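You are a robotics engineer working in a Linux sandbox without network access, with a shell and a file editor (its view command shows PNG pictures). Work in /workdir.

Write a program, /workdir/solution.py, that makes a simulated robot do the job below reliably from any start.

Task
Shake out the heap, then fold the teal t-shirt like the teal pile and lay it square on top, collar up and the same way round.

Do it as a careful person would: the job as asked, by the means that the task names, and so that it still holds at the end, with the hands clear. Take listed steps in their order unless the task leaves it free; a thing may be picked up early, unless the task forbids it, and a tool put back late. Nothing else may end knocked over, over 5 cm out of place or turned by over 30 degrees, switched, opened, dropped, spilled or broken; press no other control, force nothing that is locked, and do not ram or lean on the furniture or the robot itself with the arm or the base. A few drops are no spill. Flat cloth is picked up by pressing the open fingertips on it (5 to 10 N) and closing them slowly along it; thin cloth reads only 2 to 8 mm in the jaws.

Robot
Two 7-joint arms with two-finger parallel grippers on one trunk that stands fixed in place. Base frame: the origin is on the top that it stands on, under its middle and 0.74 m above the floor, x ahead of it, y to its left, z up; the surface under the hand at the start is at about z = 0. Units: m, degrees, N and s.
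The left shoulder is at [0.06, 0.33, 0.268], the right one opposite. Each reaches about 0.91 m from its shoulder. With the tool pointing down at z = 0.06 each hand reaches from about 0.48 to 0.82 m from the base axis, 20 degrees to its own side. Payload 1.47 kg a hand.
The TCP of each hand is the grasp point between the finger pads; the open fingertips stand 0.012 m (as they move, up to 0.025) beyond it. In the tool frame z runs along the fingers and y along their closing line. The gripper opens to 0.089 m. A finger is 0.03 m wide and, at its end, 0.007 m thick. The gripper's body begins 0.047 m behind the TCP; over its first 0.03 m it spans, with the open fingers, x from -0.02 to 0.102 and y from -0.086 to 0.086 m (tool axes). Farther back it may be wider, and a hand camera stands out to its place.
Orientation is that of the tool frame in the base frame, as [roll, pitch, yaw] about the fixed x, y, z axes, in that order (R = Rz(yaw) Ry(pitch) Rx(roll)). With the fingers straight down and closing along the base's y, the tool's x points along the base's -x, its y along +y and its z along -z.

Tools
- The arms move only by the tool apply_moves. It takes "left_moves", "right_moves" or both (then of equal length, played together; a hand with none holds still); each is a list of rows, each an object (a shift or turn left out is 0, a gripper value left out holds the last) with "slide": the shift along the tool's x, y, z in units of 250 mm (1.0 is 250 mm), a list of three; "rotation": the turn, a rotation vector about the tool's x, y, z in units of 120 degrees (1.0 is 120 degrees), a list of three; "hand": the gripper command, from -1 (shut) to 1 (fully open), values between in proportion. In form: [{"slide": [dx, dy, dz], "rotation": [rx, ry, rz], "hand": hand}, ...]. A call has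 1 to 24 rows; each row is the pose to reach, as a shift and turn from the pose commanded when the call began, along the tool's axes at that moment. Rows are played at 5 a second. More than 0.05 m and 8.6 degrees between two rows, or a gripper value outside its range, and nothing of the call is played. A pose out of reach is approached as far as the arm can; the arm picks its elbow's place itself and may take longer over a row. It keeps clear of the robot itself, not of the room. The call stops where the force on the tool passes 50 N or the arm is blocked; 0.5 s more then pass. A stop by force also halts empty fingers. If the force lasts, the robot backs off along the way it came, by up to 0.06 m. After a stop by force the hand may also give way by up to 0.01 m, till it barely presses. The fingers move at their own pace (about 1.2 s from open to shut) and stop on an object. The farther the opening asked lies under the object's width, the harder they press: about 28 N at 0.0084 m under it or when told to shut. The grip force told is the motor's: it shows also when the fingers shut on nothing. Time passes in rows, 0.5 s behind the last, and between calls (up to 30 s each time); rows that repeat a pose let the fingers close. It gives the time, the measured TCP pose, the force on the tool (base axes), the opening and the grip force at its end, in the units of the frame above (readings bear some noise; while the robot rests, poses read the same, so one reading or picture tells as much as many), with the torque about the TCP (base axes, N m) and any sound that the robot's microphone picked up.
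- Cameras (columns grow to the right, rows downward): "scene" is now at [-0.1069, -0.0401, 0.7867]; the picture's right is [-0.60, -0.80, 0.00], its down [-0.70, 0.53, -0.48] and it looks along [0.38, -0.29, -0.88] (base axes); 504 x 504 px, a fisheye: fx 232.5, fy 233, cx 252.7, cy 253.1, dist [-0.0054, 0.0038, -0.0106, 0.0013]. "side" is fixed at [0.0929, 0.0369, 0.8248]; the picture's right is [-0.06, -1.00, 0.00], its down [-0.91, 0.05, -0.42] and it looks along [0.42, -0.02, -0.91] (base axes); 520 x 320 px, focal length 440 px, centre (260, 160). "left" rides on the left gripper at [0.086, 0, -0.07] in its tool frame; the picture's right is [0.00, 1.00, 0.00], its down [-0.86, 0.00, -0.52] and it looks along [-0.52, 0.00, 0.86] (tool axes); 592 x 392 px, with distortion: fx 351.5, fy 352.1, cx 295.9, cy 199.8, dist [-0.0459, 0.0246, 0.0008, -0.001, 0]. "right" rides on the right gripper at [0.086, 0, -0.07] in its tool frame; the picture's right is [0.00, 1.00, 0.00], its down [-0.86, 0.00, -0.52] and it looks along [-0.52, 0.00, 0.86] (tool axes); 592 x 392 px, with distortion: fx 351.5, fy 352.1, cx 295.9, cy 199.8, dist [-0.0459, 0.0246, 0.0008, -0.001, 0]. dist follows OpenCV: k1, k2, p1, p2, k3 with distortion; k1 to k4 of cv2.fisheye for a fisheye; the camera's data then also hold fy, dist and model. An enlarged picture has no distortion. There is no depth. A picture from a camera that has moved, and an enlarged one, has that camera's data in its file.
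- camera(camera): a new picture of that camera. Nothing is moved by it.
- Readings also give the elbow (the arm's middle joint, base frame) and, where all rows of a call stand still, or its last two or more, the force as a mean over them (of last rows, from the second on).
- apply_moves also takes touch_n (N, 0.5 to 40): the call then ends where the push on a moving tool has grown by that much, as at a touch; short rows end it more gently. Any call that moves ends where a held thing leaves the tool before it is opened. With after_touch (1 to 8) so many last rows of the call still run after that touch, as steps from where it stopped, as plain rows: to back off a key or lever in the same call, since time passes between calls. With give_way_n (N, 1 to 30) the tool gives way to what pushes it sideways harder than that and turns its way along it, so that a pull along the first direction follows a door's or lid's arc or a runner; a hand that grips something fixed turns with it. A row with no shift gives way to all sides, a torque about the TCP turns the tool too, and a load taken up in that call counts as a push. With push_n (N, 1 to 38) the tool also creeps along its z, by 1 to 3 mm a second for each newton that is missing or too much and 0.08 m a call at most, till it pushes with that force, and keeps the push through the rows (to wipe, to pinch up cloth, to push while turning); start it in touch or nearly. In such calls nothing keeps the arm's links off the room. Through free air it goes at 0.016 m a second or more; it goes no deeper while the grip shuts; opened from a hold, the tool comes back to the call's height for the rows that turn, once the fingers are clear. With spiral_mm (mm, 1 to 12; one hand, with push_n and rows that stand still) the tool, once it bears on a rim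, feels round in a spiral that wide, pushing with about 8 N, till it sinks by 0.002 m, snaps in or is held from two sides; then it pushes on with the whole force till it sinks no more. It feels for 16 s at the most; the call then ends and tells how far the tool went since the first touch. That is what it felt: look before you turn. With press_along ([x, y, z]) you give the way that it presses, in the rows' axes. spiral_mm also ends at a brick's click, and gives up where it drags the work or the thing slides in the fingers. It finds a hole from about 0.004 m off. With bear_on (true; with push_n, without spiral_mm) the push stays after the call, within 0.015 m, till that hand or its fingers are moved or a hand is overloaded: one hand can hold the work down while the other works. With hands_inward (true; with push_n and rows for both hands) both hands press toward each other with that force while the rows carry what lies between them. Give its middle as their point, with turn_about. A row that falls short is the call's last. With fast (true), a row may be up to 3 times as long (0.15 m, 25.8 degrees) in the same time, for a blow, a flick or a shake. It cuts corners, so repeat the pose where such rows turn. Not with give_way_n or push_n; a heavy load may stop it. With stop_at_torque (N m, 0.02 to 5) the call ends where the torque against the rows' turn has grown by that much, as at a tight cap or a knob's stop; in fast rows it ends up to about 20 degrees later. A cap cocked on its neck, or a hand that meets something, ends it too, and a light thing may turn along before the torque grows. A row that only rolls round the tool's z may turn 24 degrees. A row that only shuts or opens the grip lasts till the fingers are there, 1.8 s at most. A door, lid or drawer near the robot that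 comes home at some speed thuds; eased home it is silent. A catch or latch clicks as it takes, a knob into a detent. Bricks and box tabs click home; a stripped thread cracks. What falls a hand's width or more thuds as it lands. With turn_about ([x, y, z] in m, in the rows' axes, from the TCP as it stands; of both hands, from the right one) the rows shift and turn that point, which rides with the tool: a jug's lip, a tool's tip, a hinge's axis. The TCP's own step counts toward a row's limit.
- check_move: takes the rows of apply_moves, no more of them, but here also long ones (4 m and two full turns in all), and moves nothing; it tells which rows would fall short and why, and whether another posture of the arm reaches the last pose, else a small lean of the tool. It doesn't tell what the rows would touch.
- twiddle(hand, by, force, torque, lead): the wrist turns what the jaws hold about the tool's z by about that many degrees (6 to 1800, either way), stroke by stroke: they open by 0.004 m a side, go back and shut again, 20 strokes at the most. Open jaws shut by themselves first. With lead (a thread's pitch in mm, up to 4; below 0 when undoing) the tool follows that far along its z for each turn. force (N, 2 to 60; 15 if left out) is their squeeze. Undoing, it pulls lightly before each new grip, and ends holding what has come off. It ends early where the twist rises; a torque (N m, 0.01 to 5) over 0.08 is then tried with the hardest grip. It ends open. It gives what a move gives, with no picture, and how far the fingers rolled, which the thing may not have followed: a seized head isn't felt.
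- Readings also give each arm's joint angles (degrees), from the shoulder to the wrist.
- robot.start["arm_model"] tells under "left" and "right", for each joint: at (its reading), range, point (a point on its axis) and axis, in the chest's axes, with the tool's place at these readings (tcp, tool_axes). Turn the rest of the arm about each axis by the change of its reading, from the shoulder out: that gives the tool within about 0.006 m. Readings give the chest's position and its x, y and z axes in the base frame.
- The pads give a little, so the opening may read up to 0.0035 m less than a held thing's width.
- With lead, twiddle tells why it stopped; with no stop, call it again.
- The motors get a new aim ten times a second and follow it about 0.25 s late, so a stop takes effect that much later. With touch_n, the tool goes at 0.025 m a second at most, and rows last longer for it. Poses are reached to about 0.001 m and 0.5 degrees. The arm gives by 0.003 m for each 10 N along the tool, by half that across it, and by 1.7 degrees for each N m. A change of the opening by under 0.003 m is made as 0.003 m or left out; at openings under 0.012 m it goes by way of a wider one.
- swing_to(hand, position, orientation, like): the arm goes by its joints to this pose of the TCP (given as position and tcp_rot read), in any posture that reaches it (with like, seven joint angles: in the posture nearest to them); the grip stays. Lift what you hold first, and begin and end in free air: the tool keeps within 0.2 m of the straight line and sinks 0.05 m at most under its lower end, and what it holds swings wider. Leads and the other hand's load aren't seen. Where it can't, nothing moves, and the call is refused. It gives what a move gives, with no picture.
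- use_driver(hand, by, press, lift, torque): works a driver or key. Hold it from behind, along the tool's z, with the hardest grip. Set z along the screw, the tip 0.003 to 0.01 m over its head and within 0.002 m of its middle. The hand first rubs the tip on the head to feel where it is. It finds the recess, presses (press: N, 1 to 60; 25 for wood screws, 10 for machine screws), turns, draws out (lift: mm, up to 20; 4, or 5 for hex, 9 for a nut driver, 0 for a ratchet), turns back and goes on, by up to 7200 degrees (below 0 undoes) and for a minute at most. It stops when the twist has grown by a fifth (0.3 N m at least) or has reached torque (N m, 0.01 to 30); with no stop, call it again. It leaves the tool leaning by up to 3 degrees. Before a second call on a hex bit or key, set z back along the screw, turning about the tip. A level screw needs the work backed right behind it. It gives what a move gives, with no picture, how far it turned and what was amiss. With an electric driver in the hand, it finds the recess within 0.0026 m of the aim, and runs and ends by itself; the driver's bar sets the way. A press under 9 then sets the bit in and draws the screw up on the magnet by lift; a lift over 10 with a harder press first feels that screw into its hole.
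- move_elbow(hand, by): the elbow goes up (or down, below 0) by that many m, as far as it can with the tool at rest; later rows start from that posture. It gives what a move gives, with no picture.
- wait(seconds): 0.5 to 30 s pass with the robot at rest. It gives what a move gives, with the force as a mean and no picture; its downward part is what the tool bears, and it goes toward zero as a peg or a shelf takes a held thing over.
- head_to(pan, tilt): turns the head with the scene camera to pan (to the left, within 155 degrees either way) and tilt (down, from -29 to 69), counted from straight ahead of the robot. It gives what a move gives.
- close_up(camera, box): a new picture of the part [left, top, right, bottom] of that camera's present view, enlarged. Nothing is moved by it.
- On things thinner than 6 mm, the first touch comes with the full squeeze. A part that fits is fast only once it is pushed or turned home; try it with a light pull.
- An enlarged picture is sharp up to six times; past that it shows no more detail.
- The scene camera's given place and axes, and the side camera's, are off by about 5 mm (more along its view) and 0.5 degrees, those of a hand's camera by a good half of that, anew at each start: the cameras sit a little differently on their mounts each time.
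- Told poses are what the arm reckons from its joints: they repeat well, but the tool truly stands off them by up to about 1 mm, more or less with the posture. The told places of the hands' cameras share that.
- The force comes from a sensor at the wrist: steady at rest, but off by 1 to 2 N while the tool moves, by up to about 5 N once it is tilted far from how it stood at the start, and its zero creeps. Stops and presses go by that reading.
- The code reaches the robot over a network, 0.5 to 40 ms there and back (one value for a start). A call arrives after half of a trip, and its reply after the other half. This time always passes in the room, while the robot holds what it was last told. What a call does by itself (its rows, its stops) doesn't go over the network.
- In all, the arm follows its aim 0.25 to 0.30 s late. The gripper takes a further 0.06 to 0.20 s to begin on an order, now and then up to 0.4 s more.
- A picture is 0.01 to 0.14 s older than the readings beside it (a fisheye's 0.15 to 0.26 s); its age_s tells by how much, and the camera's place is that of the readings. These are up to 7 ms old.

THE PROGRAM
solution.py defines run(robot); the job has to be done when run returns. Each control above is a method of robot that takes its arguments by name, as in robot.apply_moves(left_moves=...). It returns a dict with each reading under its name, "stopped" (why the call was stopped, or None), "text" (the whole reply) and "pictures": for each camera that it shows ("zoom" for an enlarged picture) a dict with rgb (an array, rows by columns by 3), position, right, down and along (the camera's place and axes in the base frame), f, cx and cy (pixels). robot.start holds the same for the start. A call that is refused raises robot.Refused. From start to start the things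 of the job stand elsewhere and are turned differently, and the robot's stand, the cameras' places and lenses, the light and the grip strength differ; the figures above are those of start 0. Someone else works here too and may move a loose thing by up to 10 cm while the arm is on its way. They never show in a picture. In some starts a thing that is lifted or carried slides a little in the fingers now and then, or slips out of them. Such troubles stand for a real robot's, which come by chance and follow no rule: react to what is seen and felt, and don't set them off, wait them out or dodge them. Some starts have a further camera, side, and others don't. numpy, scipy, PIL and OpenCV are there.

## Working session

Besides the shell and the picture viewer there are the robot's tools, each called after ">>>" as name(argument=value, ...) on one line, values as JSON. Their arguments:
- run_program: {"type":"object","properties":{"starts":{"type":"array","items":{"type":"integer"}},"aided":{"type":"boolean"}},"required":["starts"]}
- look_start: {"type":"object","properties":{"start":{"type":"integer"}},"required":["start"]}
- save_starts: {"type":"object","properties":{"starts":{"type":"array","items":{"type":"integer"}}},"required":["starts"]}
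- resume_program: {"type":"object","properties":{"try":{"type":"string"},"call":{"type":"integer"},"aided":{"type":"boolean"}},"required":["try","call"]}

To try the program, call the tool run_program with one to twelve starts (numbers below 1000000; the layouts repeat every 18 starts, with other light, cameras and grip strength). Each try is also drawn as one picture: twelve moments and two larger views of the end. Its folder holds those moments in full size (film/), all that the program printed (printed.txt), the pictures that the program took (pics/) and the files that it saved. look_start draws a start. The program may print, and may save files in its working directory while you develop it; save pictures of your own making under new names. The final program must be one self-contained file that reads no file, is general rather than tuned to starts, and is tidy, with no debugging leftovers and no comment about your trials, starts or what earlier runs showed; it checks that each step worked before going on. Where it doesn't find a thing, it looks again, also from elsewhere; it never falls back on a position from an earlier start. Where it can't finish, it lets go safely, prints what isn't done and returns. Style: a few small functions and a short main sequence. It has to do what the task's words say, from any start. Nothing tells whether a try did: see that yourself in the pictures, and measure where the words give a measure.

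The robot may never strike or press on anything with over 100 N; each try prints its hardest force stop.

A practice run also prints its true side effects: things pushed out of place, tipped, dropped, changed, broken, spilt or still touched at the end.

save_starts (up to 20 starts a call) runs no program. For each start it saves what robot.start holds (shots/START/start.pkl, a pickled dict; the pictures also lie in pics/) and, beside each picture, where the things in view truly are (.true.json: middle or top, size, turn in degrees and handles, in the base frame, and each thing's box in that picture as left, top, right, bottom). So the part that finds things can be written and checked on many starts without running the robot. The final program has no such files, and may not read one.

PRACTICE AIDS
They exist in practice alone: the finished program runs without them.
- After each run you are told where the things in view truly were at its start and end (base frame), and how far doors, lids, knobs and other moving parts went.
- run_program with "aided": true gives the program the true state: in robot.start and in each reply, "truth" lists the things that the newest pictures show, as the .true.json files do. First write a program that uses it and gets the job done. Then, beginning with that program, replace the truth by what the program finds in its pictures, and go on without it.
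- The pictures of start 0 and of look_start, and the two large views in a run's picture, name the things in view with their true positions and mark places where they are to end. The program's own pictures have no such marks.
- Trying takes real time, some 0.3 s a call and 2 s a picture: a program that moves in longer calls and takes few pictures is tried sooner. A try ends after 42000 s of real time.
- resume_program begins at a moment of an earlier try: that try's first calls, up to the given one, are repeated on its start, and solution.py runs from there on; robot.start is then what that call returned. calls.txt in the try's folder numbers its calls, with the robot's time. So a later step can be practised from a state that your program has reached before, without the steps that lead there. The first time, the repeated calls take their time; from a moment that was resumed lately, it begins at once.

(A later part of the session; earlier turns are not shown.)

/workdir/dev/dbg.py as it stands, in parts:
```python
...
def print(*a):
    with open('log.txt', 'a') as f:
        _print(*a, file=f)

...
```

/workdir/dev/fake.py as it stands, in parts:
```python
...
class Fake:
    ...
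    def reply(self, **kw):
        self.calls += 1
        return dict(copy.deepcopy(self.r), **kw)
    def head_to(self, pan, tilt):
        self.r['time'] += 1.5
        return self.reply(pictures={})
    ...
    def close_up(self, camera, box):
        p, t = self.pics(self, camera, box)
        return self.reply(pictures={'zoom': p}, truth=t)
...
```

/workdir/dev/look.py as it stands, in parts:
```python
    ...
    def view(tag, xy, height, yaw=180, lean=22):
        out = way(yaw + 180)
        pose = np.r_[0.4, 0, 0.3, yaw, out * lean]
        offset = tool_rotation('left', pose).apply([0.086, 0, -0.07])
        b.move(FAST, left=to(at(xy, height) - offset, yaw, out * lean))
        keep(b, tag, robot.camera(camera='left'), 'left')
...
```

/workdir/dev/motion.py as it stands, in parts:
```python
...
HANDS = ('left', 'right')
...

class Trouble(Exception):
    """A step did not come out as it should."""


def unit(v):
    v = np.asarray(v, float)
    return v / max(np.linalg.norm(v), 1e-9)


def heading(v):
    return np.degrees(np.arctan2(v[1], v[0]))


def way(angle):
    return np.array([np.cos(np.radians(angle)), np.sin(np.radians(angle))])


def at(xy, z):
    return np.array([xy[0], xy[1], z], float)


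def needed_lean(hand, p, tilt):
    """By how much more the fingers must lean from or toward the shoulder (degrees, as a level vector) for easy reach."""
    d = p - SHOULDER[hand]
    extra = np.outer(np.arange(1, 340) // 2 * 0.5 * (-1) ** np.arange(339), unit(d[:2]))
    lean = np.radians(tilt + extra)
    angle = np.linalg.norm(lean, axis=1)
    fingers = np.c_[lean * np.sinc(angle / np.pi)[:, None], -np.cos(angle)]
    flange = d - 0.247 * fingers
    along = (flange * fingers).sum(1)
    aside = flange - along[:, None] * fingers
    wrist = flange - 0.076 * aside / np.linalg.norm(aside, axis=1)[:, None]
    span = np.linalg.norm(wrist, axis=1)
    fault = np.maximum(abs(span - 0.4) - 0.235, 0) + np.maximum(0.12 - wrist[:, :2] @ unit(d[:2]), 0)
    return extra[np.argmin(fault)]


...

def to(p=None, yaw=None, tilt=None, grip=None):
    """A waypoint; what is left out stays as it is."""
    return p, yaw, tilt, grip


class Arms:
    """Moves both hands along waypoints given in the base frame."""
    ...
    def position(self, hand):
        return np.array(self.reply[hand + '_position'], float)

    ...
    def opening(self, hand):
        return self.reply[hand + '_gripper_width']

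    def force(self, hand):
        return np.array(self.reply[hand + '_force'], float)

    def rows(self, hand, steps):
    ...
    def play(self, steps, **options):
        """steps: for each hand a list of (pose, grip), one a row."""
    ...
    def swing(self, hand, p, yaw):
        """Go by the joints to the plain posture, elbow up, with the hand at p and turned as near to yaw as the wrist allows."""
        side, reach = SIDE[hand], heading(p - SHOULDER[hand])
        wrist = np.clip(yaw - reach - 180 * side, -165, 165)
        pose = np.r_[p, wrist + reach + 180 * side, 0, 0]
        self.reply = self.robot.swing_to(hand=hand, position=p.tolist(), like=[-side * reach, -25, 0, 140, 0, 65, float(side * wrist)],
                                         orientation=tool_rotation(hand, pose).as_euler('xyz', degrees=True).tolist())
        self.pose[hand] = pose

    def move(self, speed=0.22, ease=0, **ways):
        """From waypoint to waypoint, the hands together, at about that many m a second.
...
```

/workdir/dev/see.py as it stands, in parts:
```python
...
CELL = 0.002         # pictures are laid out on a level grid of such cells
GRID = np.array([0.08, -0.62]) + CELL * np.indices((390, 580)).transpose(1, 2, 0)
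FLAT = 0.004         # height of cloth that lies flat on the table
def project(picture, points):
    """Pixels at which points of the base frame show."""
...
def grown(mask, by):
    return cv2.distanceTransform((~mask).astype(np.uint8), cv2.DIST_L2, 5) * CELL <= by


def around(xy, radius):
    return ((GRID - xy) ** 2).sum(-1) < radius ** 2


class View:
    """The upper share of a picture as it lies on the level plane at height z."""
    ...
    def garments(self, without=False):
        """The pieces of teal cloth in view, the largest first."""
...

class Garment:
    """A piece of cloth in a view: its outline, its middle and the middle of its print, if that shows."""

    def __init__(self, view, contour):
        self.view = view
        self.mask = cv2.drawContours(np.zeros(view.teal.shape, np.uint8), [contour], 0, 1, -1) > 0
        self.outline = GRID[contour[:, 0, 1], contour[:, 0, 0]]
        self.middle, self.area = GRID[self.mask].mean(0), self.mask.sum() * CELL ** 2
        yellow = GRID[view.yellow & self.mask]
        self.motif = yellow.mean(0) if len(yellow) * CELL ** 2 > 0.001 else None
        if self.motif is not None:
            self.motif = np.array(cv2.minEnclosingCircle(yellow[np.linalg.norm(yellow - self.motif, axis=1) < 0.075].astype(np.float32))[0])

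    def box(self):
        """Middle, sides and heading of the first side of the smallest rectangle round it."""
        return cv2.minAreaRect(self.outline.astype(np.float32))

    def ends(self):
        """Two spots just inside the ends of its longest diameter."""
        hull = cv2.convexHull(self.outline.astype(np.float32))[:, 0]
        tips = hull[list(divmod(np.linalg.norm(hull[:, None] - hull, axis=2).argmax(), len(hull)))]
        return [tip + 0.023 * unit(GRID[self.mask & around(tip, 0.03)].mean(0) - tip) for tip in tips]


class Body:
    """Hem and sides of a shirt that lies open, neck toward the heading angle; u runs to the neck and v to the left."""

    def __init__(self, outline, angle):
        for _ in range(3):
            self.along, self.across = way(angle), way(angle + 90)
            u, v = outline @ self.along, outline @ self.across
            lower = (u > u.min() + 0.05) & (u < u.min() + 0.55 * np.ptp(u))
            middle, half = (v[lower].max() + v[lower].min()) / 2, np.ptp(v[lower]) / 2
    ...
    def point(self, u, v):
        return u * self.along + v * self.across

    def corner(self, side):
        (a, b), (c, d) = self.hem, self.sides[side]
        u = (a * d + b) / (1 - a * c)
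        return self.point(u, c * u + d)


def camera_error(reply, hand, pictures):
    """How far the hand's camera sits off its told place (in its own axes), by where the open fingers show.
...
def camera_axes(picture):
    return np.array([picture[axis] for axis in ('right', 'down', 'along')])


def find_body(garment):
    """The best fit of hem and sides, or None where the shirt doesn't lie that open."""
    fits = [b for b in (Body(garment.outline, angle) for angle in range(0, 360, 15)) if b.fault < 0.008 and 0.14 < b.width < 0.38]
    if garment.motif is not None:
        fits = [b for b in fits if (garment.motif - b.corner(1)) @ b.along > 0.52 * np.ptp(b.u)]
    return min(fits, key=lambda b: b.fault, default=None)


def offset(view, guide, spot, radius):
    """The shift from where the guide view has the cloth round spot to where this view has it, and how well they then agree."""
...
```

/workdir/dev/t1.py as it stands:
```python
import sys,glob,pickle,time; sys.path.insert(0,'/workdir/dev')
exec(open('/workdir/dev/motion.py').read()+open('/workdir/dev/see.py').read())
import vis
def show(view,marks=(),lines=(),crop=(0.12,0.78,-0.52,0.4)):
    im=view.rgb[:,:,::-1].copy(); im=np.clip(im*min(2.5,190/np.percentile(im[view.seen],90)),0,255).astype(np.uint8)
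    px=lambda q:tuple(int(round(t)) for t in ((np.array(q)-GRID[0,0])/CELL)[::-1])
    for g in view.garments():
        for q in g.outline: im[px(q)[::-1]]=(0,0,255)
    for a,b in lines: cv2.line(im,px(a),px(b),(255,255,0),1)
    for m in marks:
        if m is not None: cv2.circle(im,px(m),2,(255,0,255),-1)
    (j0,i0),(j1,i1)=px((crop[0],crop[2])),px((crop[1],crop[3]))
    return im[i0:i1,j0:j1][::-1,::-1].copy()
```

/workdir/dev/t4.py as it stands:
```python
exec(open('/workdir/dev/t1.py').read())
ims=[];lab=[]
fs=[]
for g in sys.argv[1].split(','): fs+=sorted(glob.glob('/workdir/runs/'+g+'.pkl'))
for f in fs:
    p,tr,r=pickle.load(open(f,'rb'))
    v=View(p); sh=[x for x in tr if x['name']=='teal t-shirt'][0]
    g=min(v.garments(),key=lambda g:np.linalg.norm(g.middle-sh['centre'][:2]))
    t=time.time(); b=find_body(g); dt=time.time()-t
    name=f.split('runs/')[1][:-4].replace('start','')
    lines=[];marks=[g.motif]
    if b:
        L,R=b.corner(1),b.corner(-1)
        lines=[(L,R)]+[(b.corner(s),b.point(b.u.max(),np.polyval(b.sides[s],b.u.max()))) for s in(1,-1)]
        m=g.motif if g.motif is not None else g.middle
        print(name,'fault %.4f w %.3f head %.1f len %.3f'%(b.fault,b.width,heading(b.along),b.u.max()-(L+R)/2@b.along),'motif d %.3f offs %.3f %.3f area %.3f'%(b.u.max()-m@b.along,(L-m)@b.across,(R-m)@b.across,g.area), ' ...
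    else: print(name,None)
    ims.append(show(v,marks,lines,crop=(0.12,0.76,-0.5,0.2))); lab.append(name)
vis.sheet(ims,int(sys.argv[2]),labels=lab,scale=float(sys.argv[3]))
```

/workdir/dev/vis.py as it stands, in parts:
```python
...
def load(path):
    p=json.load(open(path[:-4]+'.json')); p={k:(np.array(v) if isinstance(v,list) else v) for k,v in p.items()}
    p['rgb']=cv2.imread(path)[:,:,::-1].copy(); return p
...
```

View /workdir/tmp/v.png

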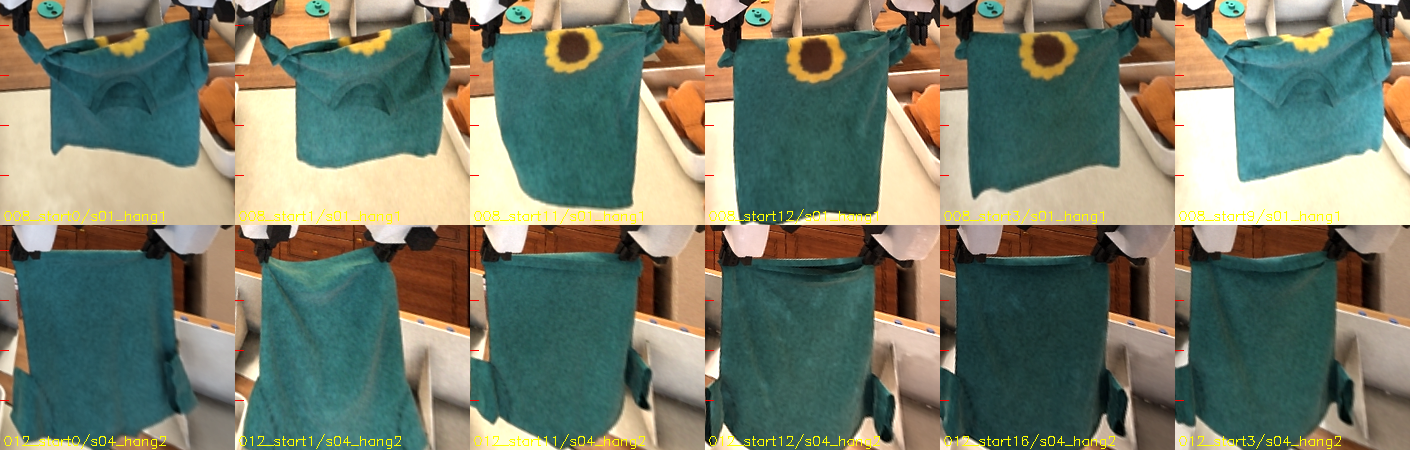

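```bash
cd /workdir && python - <<'E'
s=open('/workdir/dev/see.py').read()
a=s.index('class Garment:'); b=s.index('    def box(self):')
s=s[:a]+'''def motif_of(yellow):
    """Middle and area of the print whose yellow cells are given."""
    points = GRID[cv2.medianBlur(yellow.astype(np.uint8), 3) > 0].astype(np.float32)
    if len(points) > 50:
        points = points[np.linalg.norm(points - np.median(points, 0), axis=1) < 0.08]
    if len(points) <= 50:
        return None, 0.0
    moments = cv2.moments(cv2.convexHull(points / CELL))
    return np.array([moments['m10'], moments['m01']]) / max(moments['m00'], 1) * CELL, moments['m00'] * CELL ** 2


class Garment:
    """A piece of cloth in a view: its outline, its middle, and its print as far as that shows."""

    def __init__(self, view, contour):
        self.view = view
        self.mask = cv2.drawContours(np.zeros(view.teal.shape, np.uint8), [contour], 0, 1, -1) > 0
        self.outline = GRID[contour[:, 0, 1], contour[:, 0, 0]]
        self.middle, self.area = GRID[self.mask].mean(0), self.mask.sum() * CELL ** 2
        self.motif, self.motif_area = motif_of(view.yellow & self.mask)

'''+s[b:]
open('/workdir/dev/see.py','w').write(s)
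E
cat > dev/t7.py <<'E'
exec(open('/workdir/dev/t1.py').read())
for f in sorted(glob.glob('/workdir/runs/008*/s01_hang1.pkl')):
    p,tr,r=pickle.load(open(f,'rb')); v=View(p,0.31)
    c=(np.array(r['left_position'])+r['right_position'])/2
    print(f[14:],motif_of(v.yellow&around(c[:2],0.14)))
for s in range(12):
    E_={}
    for h in HANDS:
        p,tr,r=pickle.load(open(f'/workdir/runs/013_start{s}/a_{h}.pkl','rb'))
        p0=dict(rgb=cv2.imread(f'/workdir/runs/013_start{s}/pics/000_{h}.png')[:,:,::-1])
        E_[h]=camera_error(r,h,[p0,p])
    def get(t,h):
        p,tr,r=pickle.load(open(f'/workdir/runs/013_start{s}/{t}.pkl','rb'))
        return dict(p,position=p['position']+E_[h]@camera_axes(p)),tr
    ps=[get(t,'left')[0] for t in('b_pile1','b_pile2')]; tr=get('b_pile2','left')[1]
    T=max((x for x in tr if x['name']=='folded teal t-shirt'),key=lambda x:x['centre'][2]); c=np.array(T['centre'][:2]); a=way(T['yaw']+90)
    near=lambda p,z:min(View(p,z).garments(),key=lambda g:np.linalg.norm(g.middle-c))
    m=[near(p,0).motif for p in ps]
    d=[(q-p['position'][:2])/p['position'][2] for q,p in zip(m,ps)]
    z=(m[0]-m[1])@(d[0]-d[1])/np.sum((d[0]-d[1])**2)
    g=near(ps[1],z); mid,sides,ang=g.box(); loc=lambda q:np.round([(q-c)@a,(q-c)@[-a[1],a[0]]],3)
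    print(s,round(z,3),loc(np.array(mid)),np.round(sorted(sides),3),round((ang-T['yaw']+45)%90-45,1),loc(g.motif),round(g.motif_area,4))
E
python dev/t7.py; python dev/t4.py '012*/s*laid1' 6 0.8 | cut -c1-120
```

```text
008_start0/s01_hang1.pkl (array([ 0.53355008, -0.241239  ]), 0.004890000396730378)
008_start1/s01_hang1.pkl (array([ 0.53309221, -0.14392237]), 0.004689998085021274)
008_start11/s01_hang1.pkl (array([ 0.52931128, -0.19344332]), 0.011563998626708517)
008_start12/s01_hang1.pkl (array([ 0.50211661, -0.20243951]), 0.01129399900817871)
008_start3/s01_hang1.pkl (array([ 0.50823282, -0.19831831]), 0.010793997543333564)
008_start9/s01_hang1.pkl (array([ 0.53600684, -0.26355339]), 0.0029139997253394686)
0 0.041 [0. 0.] [0.175 0.212] 0.0 [-0.059  0.002] 0.0089
1 0.037 [-0.027 -0.   ] [0.164 0.176] 1.0 [-0.062  0.001] 0.0091
2 0.038 [0.002 0.001] [0.177 0.217] 1.5 [-0.059  0.002] 0.0092
3 0.039 [-0.  0.] [0.176 0.214] 0.7 [-0.06   0.001] 0.0091
4 0.038 [-0.002 -0.002] [0.176 0.217] 1.1 [-0.061 -0.001] 0.0093
012_0/s02_laid1 fault 0.0029 w 0.329 head -87.8 len 0.251 motif d 0.024 offs 0.131 -0.198 area 0.080 dt 0.01
012_1/s02_laid1 fault 0.0024 w 0.327 head -93.6 len 0.265 motif d 0.038 offs 0.124 -0.203 area 0.083 dt 0.01
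012_11/s02_laid1 fault 0.0017 w 0.318 head 7.7 len 0.317 motif d 0.061 offs 0.159 -0.159 area 0.098 dt 0.01
012_12/s02_laid1 fault 0.0015 w 0.319 head 5.0 len 0.309 motif d 0.056 offs 0.157 -0.162 area 0.096 dt 0.01
012_16/s02_laid1 fault 0.0016 w 0.322 head 7.6 len 0.311 motif d 0.057 offs 0.160 -0.161 area 0.097 dt 0.01
012_3/s02_laid1 fault 0.0012 w 0.319 head 7.3 len 0.318 motif d 0.060 offs 0.157 -0.161 area 0.099 dt 0.01Traceback (most recent call last):
  File "/workdir/dev/t7.py", line 18, in <module>
    m=[near(p,0).motif for p in ps]
       ~~~~^^^^^
  File "/workdir/dev/t7.py", line 17, in <lambda>
    near=lambda p,z:min(View(p,z).garments(),key=lambda g:np.linalg.norm(g.middle-c))
                    ~~~^^^^^^^^^^^^^^^^^^^^^^^^^^^^^^^^^^^^^^^^^^^^^^^^^^^^^^^^^^^^^^
ValueError: min() iterable argument is empty
```

```bash
cd /workdir && python - <<'E'
import json
for s in (12,3,11,1):
    T=max((x for x in json.load(open(f'shots/{s}/pics/000_scene.true.json'))['things'] if x['name']=='folded teal t-shirt'),key=lambda x:x['centre'][2])
    import pickle,glob,numpy as np
    p,tr,r=pickle.load(open(glob.glob(f'runs/012_start{s}/s*_done.pkl')[0],'rb'))
    S=[x for x in tr if x['name']=='teal t-shirt'][0]
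    c=np.array(T['centre'][:2]); a=np.array([np.cos(np.radians(T['yaw']+90)),np.sin(np.radians(T['yaw']+90))])
    loc=lambda q:[round(float((np.array(q[:2])-c)@a),3),round(float((np.array(q[:2])-c)@[-a[1],a[0]]),3),q[2]]
    print(s,'neck',loc(S['neck']),'corners',[loc(q) for q in S['corners']],'own',[loc(q) for q in S['own_corners']],S['top_z'])
E
```

```text
12 neck [0.092, 0.006, 0.043] corners [[-0.125, -0.094, 0.058], [0.089, -0.093, 0.053], [0.063, 0.121, 0.047], [-0.123, 0.098, 0.056]] own [[0.06, 0.118, 0.014], [0.048, -0.056, 0.048], [0.022, -0.018, 0.047], [0.005, 0.032, 0.055]] 0.076
3 neck [0.095, 0.003, 0.043] corners [[0.089, -0.095, 0.052], [0.062, 0.113, 0.038], [-0.12, 0.087, 0.062], [-0.112, -0.095, 0.063]] own [[0.062, 0.113, 0.038], [0.05, -0.072, 0.052], [0.024, -0.011, 0.047], [0.005, 0.034, 0.056]] 0.076
11 neck [0.095, 0.003, 0.043] corners [[0.085, -0.09, 0.07], [0.053, 0.139, 0.002], [-0.124, 0.106, 0.056], [-0.115, -0.079, 0.065]] own [[0.053, 0.139, 0.002], [0.051, -0.055, 0.055], [0.021, -0.058, 0.056], [0.004, 0.055, 0.053]] 0.085
1 neck [0.1, -0.001, 0.043] corners [[-0.114, -0.09, 0.057], [0.094, -0.1, 0.051], [0.061, 0.119, 0.025], [-0.122, 0.079, 0.059]] own [[0.004, 0.093, 0.03], [0.026, -0.082, 0.053], [0.018, -0.007, 0.052], [0.029, 0.05, 0.053]] 0.085
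```

```bash
cd /workdir && cat > dev/head.py <<'E'
"""Shake out the teal t-shirt, fold it like the teal pile and lay it on top of that pile.

The heap is taken by its outermost ends, shaken and laid down, which frees the hem. By the hem the shirt is
shaken again and laid flat, face up. Both sides are tucked under, and the strip is lifted by its middle,
so that it hangs folded in two, and laid on the pile. Every step starts from a fresh look at the shirt.
"""
import cv2
import numpy as np
from scipy.spatial.transform import Rotation as Rot

HANDS = ('left', 'right')
SIDE = {'left': 1, 'right': -1}
SHOULDER = {'left': np.array([0.06, 0.33, 0.268]), 'right': np.array([0.06, -0.33, 0.268])}
PARK = {'left': np.array([0.33, 0.42, 0.30]), 'right': np.array([0.33, -0.54, 0.30])}       # out of the head's sight
READY = {'left': np.array([0.36, 0.17, 0.27]), 'right': np.array([0.40, -0.40, 0.27])}      # free air to turn the wrists in
FAST = 0.62          # m a second, for empty hands
TIP = 0.024          # fingertips beyond the TCP while the jaws are less than half open
LIE = 30             # heading at which the flat shirt has its neck in reach of the left hand, its hem of the right


E
python - <<'E'
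s=open('/workdir/dev/motion.py').read()
s=s[s.index('class Trouble'):]
s=s.replace('''def needed_lean(''','''# ---------------------------------------------------------------- moving

def needed_lean(''')
s=s.replace('''def to(p=None''','''def yaw_at(hand, xy, wrist):
    """The yaw that the hand has at xy with its last joint at the angle wrist."""
    return wrist + heading(xy[:2] - SHOULDER[hand][:2]) + 180 * SIDE[hand]


def to(p=None''')
s=s.replace('''    def force(self, hand):
        return np.array(self.reply[hand + '_force'], float)
''','''    def holds(self, hand):
        return 0.001 < self.opening(hand) < 0.02
''')
s=s.replace('''        side, reach = SIDE[hand], heading(p - SHOULDER[hand])
        wrist = np.clip(yaw - reach - 180 * side, -165, 165)
        pose = np.r_[p, wrist + reach + 180 * side, 0, 0]
''','''        side, reach = SIDE[hand], heading(p - SHOULDER[hand])
        wrist = np.clip(yaw - yaw_at(hand, p, 0), -165, 165)
        pose = np.r_[p, yaw_at(hand, p, wrist), 0, 0]
''')
s+='''
    def park(self):
        self.move(FAST, **{h: [to(at(self.pose[h], max(0.16, self.pose[h][2]))), to(PARK[h], tilt=(0, 0))] for h in HANDS})

    def best_yaw(self, hand, closing, stations, camera=None):
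        """A yaw whose jaws close along the heading closing and that suits the wrist at all stations (place, turn)."""
        def cost(yaw):
            wrist = max(abs(yaw + turn - yaw_at(hand, xy, 0)) for xy, turn in stations)
            wrong_side = camera is not None and way(yaw + 180) @ camera < 0
            return 0.3 * abs(yaw - self.pose[hand][3]) + wrist + 20 * max(wrist - 155, 0) + 5000 * wrong_side
        return min((closing - 90 + 180 * k for k in range(-4, 5)), key=cost)

    def carry(self, half, path, speed=0.22, ease=0, wrists=None):
        """Take the cloth that both hands hold along path: (middle, height, heading from right hand to left[, tilt]).

        The hands stay half from the middle and turn with the heading, or else keep the given wrist angles."""
        start = (heading(self.pose['left'] - self.pose['right']) + 90) % 360 - 90
        ways = {h: [] for h in HANDS}
        for middle, z, across, *tilt in path:
            for h in HANDS:
                p = at(middle + SIDE[h] * half * way(across), z)
                ways[h].append(to(p, yaw_at(h, p, wrists[h]) if wrists else self.pose[h][3] + across - start, *tilt))
        self.move(speed, ease, **ways)
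        self.check_hold()

    def shake(self):
        jerks = [(0.05, -0.08), (-0.03, 0)] * 2 + [(0, 0)]
        self.play({h: [(self.pose[h] + [x, 0, z, 0, 0, 0], None) for x, z in jerks] for h in HANDS}, fast=True)
        self.check_hold()

    def check_hold(self):
        if not all(self.holds(h) for h in HANDS):
            raise Trouble('the shirt has slipped out of a hand')

    def release(self, opening=0.03, hands=HANDS):
        self.move(**{h: [to(grip=opening), to(self.pose[h][:3] + [0, 0, 0.04])] for h in hands})
'''
open('/workdir/dev/move.py','w').write(s)
E
cat > dev/steps.py <<'E'


class Eyes:
    """Takes pictures, with the cameras' places corrected."""

    def __init__(self, arms):
        self.arms, self.robot = arms, arms.robot
        self.head_error = np.zeros(3)
        self.error = {}
        for h in HANDS:
            pictures = [self.robot.start['pictures'][h], self.robot.camera(camera=h)['pictures'][h]]
            self.error[h] = camera_error(arms.reply, h, pictures)

    def head(self):
        lens = self.robot.start['pictures']['scene']
        box = [round(lens[centre] + side * 0.465 * lens['f']) for side in (-1, 1) for centre in ('cx', 'cy')]
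        picture = self.robot.close_up(camera='scene', box=box)['pictures']['zoom']
        return dict(picture, position=picture['position'] + self.head_error)

    def hand(self, hand):
        picture = self.robot.camera(camera=hand)['pictures'][hand]
        return dict(picture, position=picture['position'] + self.error[hand] @ camera_axes(picture))

    def from_above(self, xy, height, lean):
        """A picture by the left hand's camera from that place; the more the fingers lean, the steeper it looks down."""
        p = at(xy, height) - Rot.from_euler('y', -lean, degrees=True).apply([0.086, 0, 0.07])
        self.arms.move(FAST, left=[to(p, 180, (lean, 0), 0.089), to(), to()])
        return self.hand('left')


def nearest(picture, z, xy):
    garments = [g for g in View(picture, z).garments() if np.linalg.norm(g.middle - xy) < 0.2]
    if not garments:
        raise Trouble('the teal cloth is not where it was seen')
    return min(garments, key=lambda g: np.linalg.norm(g.middle - xy))


class Pile:
    """The folded shirts, measured from above and then followed in the head's pictures."""

    def __init__(self, eyes, xy):
        self.eyes = eyes
        head = eyes.head()
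        pictures = [eyes.from_above(xy + (0.11, aside), 0.44, 8) for aside in (0.14, 0)]
        motifs = [nearest(p, 0, xy).motif for p in pictures]
        if any(m is None for m in motifs):
            raise Trouble('the print on the pile does not show')
        rays = [(m - p['position'][:2]) / p['position'][2] for m, p in zip(motifs, pictures)]
        self.height = (motifs[0] - motifs[1]) @ (rays[0] - rays[1]) / np.sum((rays[0] - rays[1]) ** 2)
        top = nearest(pictures[1], self.height, xy)
        middle, sides, angle = top.box()
        quarter = max(range(4), key=lambda k: way(angle + 90 * k) @ (middle - top.motif))
        self.middle, self.motif, self.motif_area = np.array(middle), top.motif, top.motif_area
        self.heading = heading(way(angle + 90 * quarter))
        self.length, self.width = sides[quarter % 2], sides[1 - quarter % 2]
        error = top.motif - nearest(head, self.height, xy).motif
        if np.linalg.norm(error) > 0.035:
            raise Trouble('the pile has been moved')
        eyes.head_error[:2] += error
        self.seen = nearest(dict(head, position=head['position'] + at(error, 0)), self.height, xy)

    def follow(self, head):
        """Take over where the head's picture has the pile, if it has been moved; tells whether it has."""
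        shown = [g for g in View(head, self.height).garments() if abs(g.motif_area / self.seen.motif_area - 1) < 0.15]
        now = min(shown, key=lambda g: np.linalg.norm(g.motif - self.motif), default=None)
        if now is None or not 0.008 < np.linalg.norm(now.motif - self.motif) < 0.15:
            return False
        whole = abs(now.area / self.seen.area - 1) < 0.1
        turn = (now.box()[2] - self.seen.box()[2] + 45) % 90 - 45 if whole else 0
        arm = self.middle - self.motif
        self.middle = now.motif + np.linalg.norm(arm) * way(heading(arm) + turn)
        self.motif, self.heading, self.seen = now.motif, self.heading + turn, now if whole else self.seen
        return True

    def covers(self, picture):
        """The cells of the table that it takes up or hides in that picture."""
        foot = np.array([self.middle + a * self.length / 2 * way(self.heading) + b * self.width / 2 * way(self.heading + 90)
                         for a in (1, -1) for b in (1, -1)])
        camera = picture['position']
        top = camera[:2] + (foot - camera[:2]) * camera[2] / (camera[2] - self.height)
        cells = np.round((np.r_[foot, top] - GRID[0, 0]) / CELL).astype(np.int32)[:, ::-1]
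        return grown(cv2.fillConvexPoly(np.zeros(GRID.shape[:2], np.uint8), cv2.convexHull(cells.copy()), 1) > 0, 0.014)


def free_table(view, heap):
    """How far the bare table round the heap goes: to the left and right (y) and ahead (x)."""
    shade = np.log(cv2.GaussianBlur(view.rgb, (0, 0), 1) + 8)
    edges = (np.hypot(cv2.Sobel(shade, -1, 1, 0), cv2.Sobel(shade, -1, 0, 1)).max(2) > 0.45) & ~grown(heap.mask, 0.03)
    x, y = GRID[:, 0, 0], GRID[0, :, 1]
    beside = y[edges[(x > 0.3) & (x < 0.6)].sum(0) > 5]
    left, right = min(beside[beside > heap.middle[1]], default=y[-1]), max(beside[beside < heap.middle[1]], default=y[0])
    ahead = x[(edges[:, (y > right) & (y < left)].mean(1) > 0.5) & (x > 0.55)]
    return left, right, min(ahead, default=x[-1])


# ---------------------------------------------------------------- the job

class Job:
    """Finds the pile and a place to work, and keeps an eye on the shirt."""

    def __init__(self, arms):
        self.arms = arms
        arms.move(FAST, left=[to(PARK['left'], 180), to()], right=[to(PARK['right']), to()])
        self.eyes = Eyes(arms)
        for pan in (-3, -25, 20, -3):
            arms.reply = arms.robot.head_to(pan=pan, tilt=58)
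            garments = View(self.eyes.head()).garments()[:2]
            if len(garments) == 2:
                break
        else:
            raise Trouble('the heap and the pile are not both to be seen')
        pile, heap = sorted(garments, key=lambda g: np.prod(g.box()[1]) / g.area)
        self.pile = Pile(self.eyes, pile.middle)
        left, right, ahead = np.array(free_table(heap.view, heap)) + self.eyes.head_error[[1, 1, 0]]
        self.neck = np.array([np.clip(ahead - 0.1, 0.58, 0.645), np.clip(right + 0.39, -0.1, 0.05)])
        self.left = np.clip(left, self.neck[1] + 0.12, self.neck[1] + 0.16)

    def look(self):
        """The shirt as it lies on the table, and its body if it lies open."""
        self.arms.park()
        head = self.eyes.head()
        self.pile.follow(head)
        garments = View(head).garments(self.pile.covers(head))
        if not garments:
            raise Trouble('the shirt is not to be seen')
        return garments[0], find_body(garments[0])


def pinch(job, shirt, spots, yaws, opening, radius=0.13, slack=0):
    """Pinch the shirt at two spots, after checking from close by that it still lies there."""
    arms = job.arms
    for h in HANDS:
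        arms.swing(h, READY[h], yaws[h])
    arms.move(FAST, **{h: [to(at(spots[h], 0.17), yaws[h], (0, 0), opening), to()] for h in HANDS})
    for h in HANDS:
        picture = job.eyes.hand(h)
        view = View(picture, share=0.57)
        view.seen &= ~job.pile.covers(picture)
        shift, agreement = offset(view, shirt.view, spots[h], radius)
        if agreement < 0.55 or np.linalg.norm(shift) > 0.028:
            raise Trouble('the shirt has been moved')
        spots[h] = spots[h] + shift * (np.linalg.norm(shift) > slack)
    arms.move(FAST, **{h: [to(at(spots[h], TIP + 0.045))] * 2 for h in HANDS})
    empty = HANDS
    for width in (opening, opening + 0.01, opening + 0.02):
        arms.move(**{h: [to(grip=width), to(at(spots[h], TIP + 0.015))] for h in empty})
        arms.play({h: [(arms.pose[h], w) for w in [width] * 4 + [0]] for h in empty}, push_n=7.5)
        for h in empty:
            arms.pose[h][2] = arms.position(h)[2]
        empty = [h for h in HANDS if not arms.holds(h)]
        if not empty:
            return spots
        arms.move(**{h: to(at(spots[h], TIP + 0.02)) for h in empty})
    raise Trouble('the cloth did not come between the fingers')


def shake_out(job, shirt, body):
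    """Shake the shirt by its outermost ends and lay it face up, with the hem where the hands can take it."""
    arms, y = job.arms, job.neck[1] - 0.115
    if body is None:
        arms.swing('left', READY['left'], 180)
        shirt = nearest(job.eyes.from_above(shirt.middle - (0.02, 0), 0.48, 22), FLAT, shirt.middle)
    ends = sorted(shirt.ends(body and body.across), key=lambda end: -end @ way(70))
    wrists = {'left': 66, 'right': 140}
    spots = dict(zip(HANDS, ends))
    spots = pinch(job, shirt, spots, {h: yaw_at(h, spots[h], wrists[h]) for h in HANDS}, 0.035, 0.05, 0.012)
    half = 0.84 * job.pile.length
    arms.move(**{h: to(at(spots[h], 0.12)) for h in HANDS})
    arms.carry(half, [((0.46, y), 0.40, 90)], wrists=wrists)
    arms.shake()
    shown = motif_of(View(job.eyes.head(), 0.31).yellow & around((0.5, y), 0.15))[1]
    if shown > 0.8 * job.pile.motif_area:
        arms.carry(half, [((0.33, y), 0.31, 90), ((0.60, y), 0.07, 90)], wrists=wrists)
    else:
        hem = job.left - 0.07
        arms.carry(half, [((0.46, hem - 0.08), 0.38, 140), ((0.46, hem), 0.33, 180), ((0.46, hem - 0.25), 0.08, 160)], wrists=wrists)
    arms.release(0.035)


def lay_flat(job, shirt, body):
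    """Shake the shirt by its hem corners and draw it out on the table, neck first."""
    arms, length = job.arms, 2.12 * job.pile.length
    hem = unit(body.corner(1) - body.corner(-1))
    spots = {h: body.corner(SIDE[h]) + 0.015 * body.along - SIDE[h] * 0.018 * hem for h in HANDS}
    start = (heading(hem) + 90) % 360 - 90
    turn = LIE + 90 - start

    def below_neck(distance, aside=0):
        return job.neck - distance * way(LIE) + aside * way(LIE + 90)

    yaws = {h: arms.best_yaw(h, start - 90, [(spots[h], 0)] + [(below_neck(d, SIDE[h] * 0.14), turn) for d in (0, length)]) for h in HANDS}
    spots = pinch(job, shirt, spots, yaws, 0.03)
    half = np.linalg.norm(spots['left'] - spots['right']) / 2 - 0.002
    arms.carry(half, [((spots['left'] + spots['right']) / 2 + 0.1 * body.along, 0.25, start + 0.3 * turn),
                      (below_neck(0.22), 0.45, start + 0.7 * turn), (below_neck(0.22), 0.53, LIE + 90)])
    arms.shake()
    arms.carry(half, [(below_neck(-0.02), length + 0.025, LIE + 90, 25 * way(LIE))], 0.16, 1.1)
    arms.carry(half, [(below_neck(-0.01), length - 0.005, LIE + 90), (below_neck(length - 0.065), 0.075, LIE + 90, (0, 0)),
                      (below_neck(length - 0.02), TIP + 0.012, LIE + 90)])
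    arms.release()


def tuck(job, shirt, body, side, pull):
    """Lift one side by its fold line till it hangs, and lay it down again outward, so that it ends up underneath."""
    arms, middle, out = job.arms, shirt.motif @ body.across, side * body.across
    spots = {'left': body.point(body.u.max() - 0.042, middle) + job.pile.width / 2 * out,
             'right': body.point(np.polyval(body.hem, middle + side * 0.08) + 0.022, middle) + (job.pile.width / 2 - 0.009) * out}
    yaws = {h: arms.best_yaw(h, heading(out), [(spots[h] + v * out, 0) for v in (-0.12, 0, pull)]) for h in HANDS}
    spots = pinch(job, shirt, spots, yaws, 0.035)
    lifts = {'left': 0.142, 'right': 0.11}
    up = {h: [(-0.35 * z, 0.55 * z), (-0.85 * z, z)] for h, z in lifts.items()}
    down = {h: [(-0.7 * z, 0.75 * z), (-0.03, 0.025), (pull, 0.012)] for h, z in lifts.items()}
    for path in (up, down):
        arms.move(0.15, **{h: [to(at(spots[h] + v * out, TIP + z)) for v, z in path[h]] for h in HANDS})
        arms.check_hold()
    arms.release()


def stack(job, shirt, body):
    """Lift the strip by its middle and lay it on the pile, folded in two, from the collar's edge to the fold's."""
    arms, pile = job.arms, job.pile
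    fold = body.u.max() - pile.length - 0.009
    middle = body.point(fold, (np.polyval(body.sides[1], fold) + np.polyval(body.sides[-1], fold)) / 2)
    half, across = 0.062, heading(body.across)
    spots = {h: middle + SIDE[h] * half * body.across for h in HANDS}
    yaws = {h: arms.best_yaw(h, across - 90, [(spots[h], 0), (pile.middle, pile.heading + 90 - across)], SIDE[h] * body.across) for h in HANDS}
    spots = pinch(job, shirt, spots, yaws, 0.04)
    arms.carry(half, [((spots['left'] + spots['right']) / 2, TIP + pile.height + pile.length + 0.045, across)], 0.15, 0.8)

    def over_pile(along, z):
        return pile.middle + along * way(pile.heading), TIP + pile.height + z, pile.heading + 90

    edge = pile.length / 2
    for _ in range(3):
        arms.carry(half, [over_pile(edge + 0.025, pile.length + 0.02)], 0.2, 0.8)
        if not pile.follow(job.eyes.head()):
            break
    arms.carry(half, [over_pile(edge + 0.02, pile.length - 0.005), over_pile(0.053 - edge, 0.05), over_pile(0.009 - edge, 0.022)], 0.15)
    arms.release(0.04)
    arms.move(FAST, **{h: to(at(arms.pose[h][:2] + 0.06 * way(pile.heading), 0.22)) for h in HANDS})


def stack_faults(job):
    """What a look from above finds amiss with the shirt on the pile."""
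    pile = job.pile
    job.arms.move(FAST, right=to(PARK['right'], tilt=(0, 0)))
    job.arms.swing('left', READY['left'], 180)
    top = nearest(job.eyes.from_above(pile.middle + (0.11, 0), 0.46, 8), pile.height + 0.015, pile.middle)
    job.arms.park()
    beyond = abs((top.outline - pile.middle) @ np.array([way(pile.heading), way(pile.heading + 90)]).T).max(0)
    beyond = (beyond - (pile.length / 2, pile.width / 2)).max()
    faults = []
    if beyond > 0.02:
        faults.append('it sticks out by %.1f cm' % (100 * beyond))
    if top.motif is None or np.linalg.norm(top.motif - pile.motif) > 0.025:
        faults.append('its print is not over that of the pile')
    return faults


def sticks_out(job, shirt, body, side):
    return (side * (body.v - shirt.motif @ body.across)).max() > job.pile.width / 2 + 0.025


def next_step(job):
    """Do what the shirt needs next; tells whether it then lies on the pile."""
    shirt, body = job.look()
    if body is None or shirt.motif_area < 0.5 * job.pile.motif_area:
        shake_out(job, shirt, body)
    elif np.ptp(body.u) < 1.8 * job.pile.length or abs(heading(body.along) - LIE) > 20:
        lay_flat(job, shirt, body)
    elif sticks_out(job, shirt, body, 1):
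        tuck(job, shirt, body, 1, 0.065 if sticks_out(job, shirt, body, -1) else -0.008)
    elif sticks_out(job, shirt, body, -1):
        tuck(job, shirt, body, -1, -0.008)
    else:
        stack(job, shirt, body)
        return True
    return False


def let_go(arms):
    """Put down whatever the hands hold and lift them clear."""
    holding = [h for h in HANDS if arms.holds(h)]
    if holding:
        arms.move(**{h: to(at(arms.pose[h], min(arms.pose[h][2], 0.1))) for h in holding})
    arms.release(0.035)


def run(robot):
    arms = Arms(robot)
    job = Job(arms)
    for _ in range(9):
        try:
            if next_step(job):
                print('On the pile', stack_faults(job))
                return
        except (Trouble, robot.Refused) as trouble:
            print('Trying again:', trouble)
            let_go(arms)
    print('Not done')
E
python - <<'E'
s=open('/workdir/dev/see.py').read()
a=s.index('    def ends(self):'); b=s.index('class Body:')
s=s[:a]+'''    def ends(self, direction=None):
        """Two spots just inside its outermost ends, in that direction or else on its longest diameter."""
        hull = cv2.convexHull(self.outline.astype(np.float32))[:, 0]
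        between = hull[:, None] - hull
        spans = np.linalg.norm(between, axis=2) if direction is None else between @ direction
        tips = hull[list(divmod(spans.argmax(), len(hull)))]
        return [tip + 0.023 * unit(GRID[self.mask & around(tip, 0.03)].mean(0) - tip) for tip in tips]


'''+s[b:]
open('/workdir/dev/see.py','w').write(s)
E
cat > dev/wrap.py <<'E'


# ================================================================ development logging
import pickle, time, traceback
T0 = time.time()
_print = print
def print(*a):
    with open('log.txt', 'a') as f:
        _print(*a, file=f)
def R3(x):
    return np.round(np.array(x, float), 3).tolist()
class Proxy:
    def __init__(self, robot):
        self.r, self.start, self.Refused, self.n, self.truth, self.tag = robot, robot.start, robot.Refused, 0, robot.start.get('truth'), 'start'
    def __getattr__(self, name):
        def call(**kw):
            self.n += 1
            r = getattr(self.r, name)(**kw)
            if name in ('camera', 'close_up'):
                p = next(iter(r['pictures'].values()))
                self.truth = r.get('truth')
                pickle.dump((p, self.truth, {k: v for k, v in STATE['arms'].reply.items() if k not in ('pictures', 'arm_model')}), open('s%03d_%s_%s.pkl' % (self.n, self.tag, kw['camera']), 'wb'))
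            elif 'left_position' in r:
                print(' #%d %s%s t=%.1f real=%.0f' % (self.n, name[:5], ''.join(' ' + k for k in kw if k in ('push_n', 'fast')), r['time'], time.time() - T0),
                      *['| %s w=%.4f F=%s %s' % (R3(r[h + '_position']), r[h + '_gripper_width'], np.round(r[h + '_force']).astype(int).tolist(), np.round(r[h + '_joint angles']).astype(int).tolist()) for h in HANDS], r['stopped'] or '')
                for line in r['text'].splitlines():
                    if 'reach' in line or 'sound' in line or 'heard' in line:
                        print('    !!', line[:300])
            return r
        return call
STATE = {}
def logged(name, after=None):
    f = globals()[name]
    def g(*a, **k):
        if after is None:
            print('==', name, *[x for x in a if isinstance(x, (int, float))]); STATE['robot'].tag = name
        out = f(*a, **k)
        if after: after(out, *a)
        return out
    globals()[name] = g
for n in ('shake_out', 'lay_flat', 'tuck', 'stack', 'stack_faults', 'let_go'):
    logged(n)
logged('offset', lambda o, *a: print('   offset', R3(o[0]), 'agreement %.2f' % o[1], 'spot', R3(a[2])))
logged('camera_error', lambda o, *a: print('   camera error', R3(o * 1000)))
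logged('free_table', lambda o, *a: print('   free', R3(o)))
def thing(name):
    c = [t for t in (STATE['robot'].truth or []) if t['name'] == name]
    return max(c, key=lambda t: t['centre'][2]) if c else None
_look = Job.look
def look(job):
    STATE['robot'].tag = 'look'
    if 'job' not in STATE:
        STATE['job'] = job; p = job.pile
        print('PILE', R3(p.middle), R3([p.heading, p.length, p.width, p.height, p.motif_area * 100]), 'head error', R3(job.eyes.head_error), 'neck', R3(job.neck), 'left', R3(job.left), thing('folded teal t-shirt'))
    s, b = _look(job)
    text = 'LOOK area %.3f motif %s %.4f' % (s.area, s.motif is not None and R3(s.motif), s.motif_area)
    if b is not None:
        m = (s.middle if s.motif is None else s.motif) @ b.across
        text += ' fault %.4f w %.3f head %.1f len %.3f corners %s hem %s most %s' % (b.fault, b.width, heading(b.along), np.ptp(b.u), R3([b.corner(1), b.corner(-1)]), R3([b.corner(k) @ b.across - m for k in (1, -1)]), R3([b.v.max() - m, b.v.min() - m]))
    print(text)
    t = thing('teal t-shirt')
    if t: print('    truth', {k: t[k] for k in ('own_corners', 'neck', 'top_z', 'lies_open')})
    return s, b
Job.look = look
_init = Arms.__init__
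def init(self, robot):
    _init(self, robot); STATE['arms'] = self
Arms.__init__ = init
_run = run
def run(robot):
    STATE['robot'] = Proxy(robot)
    try:
        _run(STATE['robot'])
    except Exception:
        print(traceback.format_exc()); _print(traceback.format_exc()[-600:])
    r = STATE['robot']; r.tag = 'end'
    if 'job' in STATE:
        p = STATE['job'].pile
        pic = r.camera(camera='scene')['pictures']['scene']
        u, v = project(dict(pic, dist=None), at(p.middle, 0.04))
        d = np.hypot(u - pic['cx'], v - pic['cy']); k = np.arctan(d / pic['f']) * pic['f'] / d
        u, v = pic['cx'] + k * (u - pic['cx']), pic['cy'] + k * (v - pic['cy'])
        r.close_up(camera='scene', box=[int(u - 50), int(v - 50), int(u + 50), int(v + 50)])
        S, T = thing('teal t-shirt'), thing('folded teal t-shirt')
        if S:
            loc = lambda q: R3([(q[:2] - p.middle) @ way(p.heading), (q[:2] - p.middle) @ way(p.heading + 90), q[2]])
            print('END neck', loc(S['neck']), 'corners', [loc(q) for q in S['corners']], 'own', [loc(q) for q in S['own_corners']], S['top_z'])
    _print(''.join(l for l in open('log.txt') if l.startswith(('Trying', 'Not', 'On the', 'END')))[-700:])
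E
cat > dev/build.sh <<'E'
#!/bin/sh
cd /workdir
cat dev/head.py dev/move.py dev/see.py dev/steps.py > solution.py
for f in "$@"; do cat dev/$f.py >> solution.py; done
python -c "import ast;ast.parse(open('solution.py').read())" && wc -l solution.py
E
chmod +x dev/build.sh; dev/build.sh wrap; sed -i 's#exec(open(./workdir/dev/motion.py.).read()+open(./workdir/dev/see.py.).read())#exec("".join(open("/workdir/dev/%s.py"%n).read() for n in ("head","move","see","steps")))#' dev/t1.py; head -3 dev/t1.py
cat > dev/t8.py <<'E'
exec(open('/workdir/dev/t1.py').read())
for s in range(12):
    p,tr,r=pickle.load(open(f'/workdir/runs/013_start{s}/a_head.pkl','rb'))
    v=View(p); pile,heap=sorted(v.garments()[:2],key=lambda g: np.prod(g.box()[1]) / g.area)
    print(s,np.round(free_table(v,heap),3), type(p['position']))
E
python dev/t8.py
```

```text
762 solution.py
import sys,glob,pickle,time; sys.path.insert(0,'/workdir/dev')
exec("".join(open("/workdir/dev/%s.py"%n).read() for n in ("head","move","see","steps")))
import vis
0 [ 0.076 -0.446  0.754] <class 'numpy.ndarray'>
1 [ 0.176 -0.358  0.752] <class 'numpy.ndarray'>
2 [ 0.044 -0.46   0.752] <class 'numpy.ndarray'>
3 [ 0.06  -0.456  0.76 ] <class 'numpy.ndarray'>
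4 [ 0.072 -0.452  0.746] <class 'numpy.ndarray'>
5 [ 0.088 -0.456  0.732] <class 'numpy.ndarray'>
6 [ 0.144 -0.408  0.678] <class 'numpy.ndarray'>
7 [ 0.17  -0.362  0.734] <class 'numpy.ndarray'>
8 [ 0.074 -0.454  0.742] <class 'numpy.ndarray'>
9 [ 0.07  -0.466  0.756] <class 'numpy.ndarray'>
10 [ 0.086 -0.45   0.73 ] <class 'numpy.ndarray'>
11 [ 0.094 -0.444  0.748] <class 'numpy.ndarray'>
```

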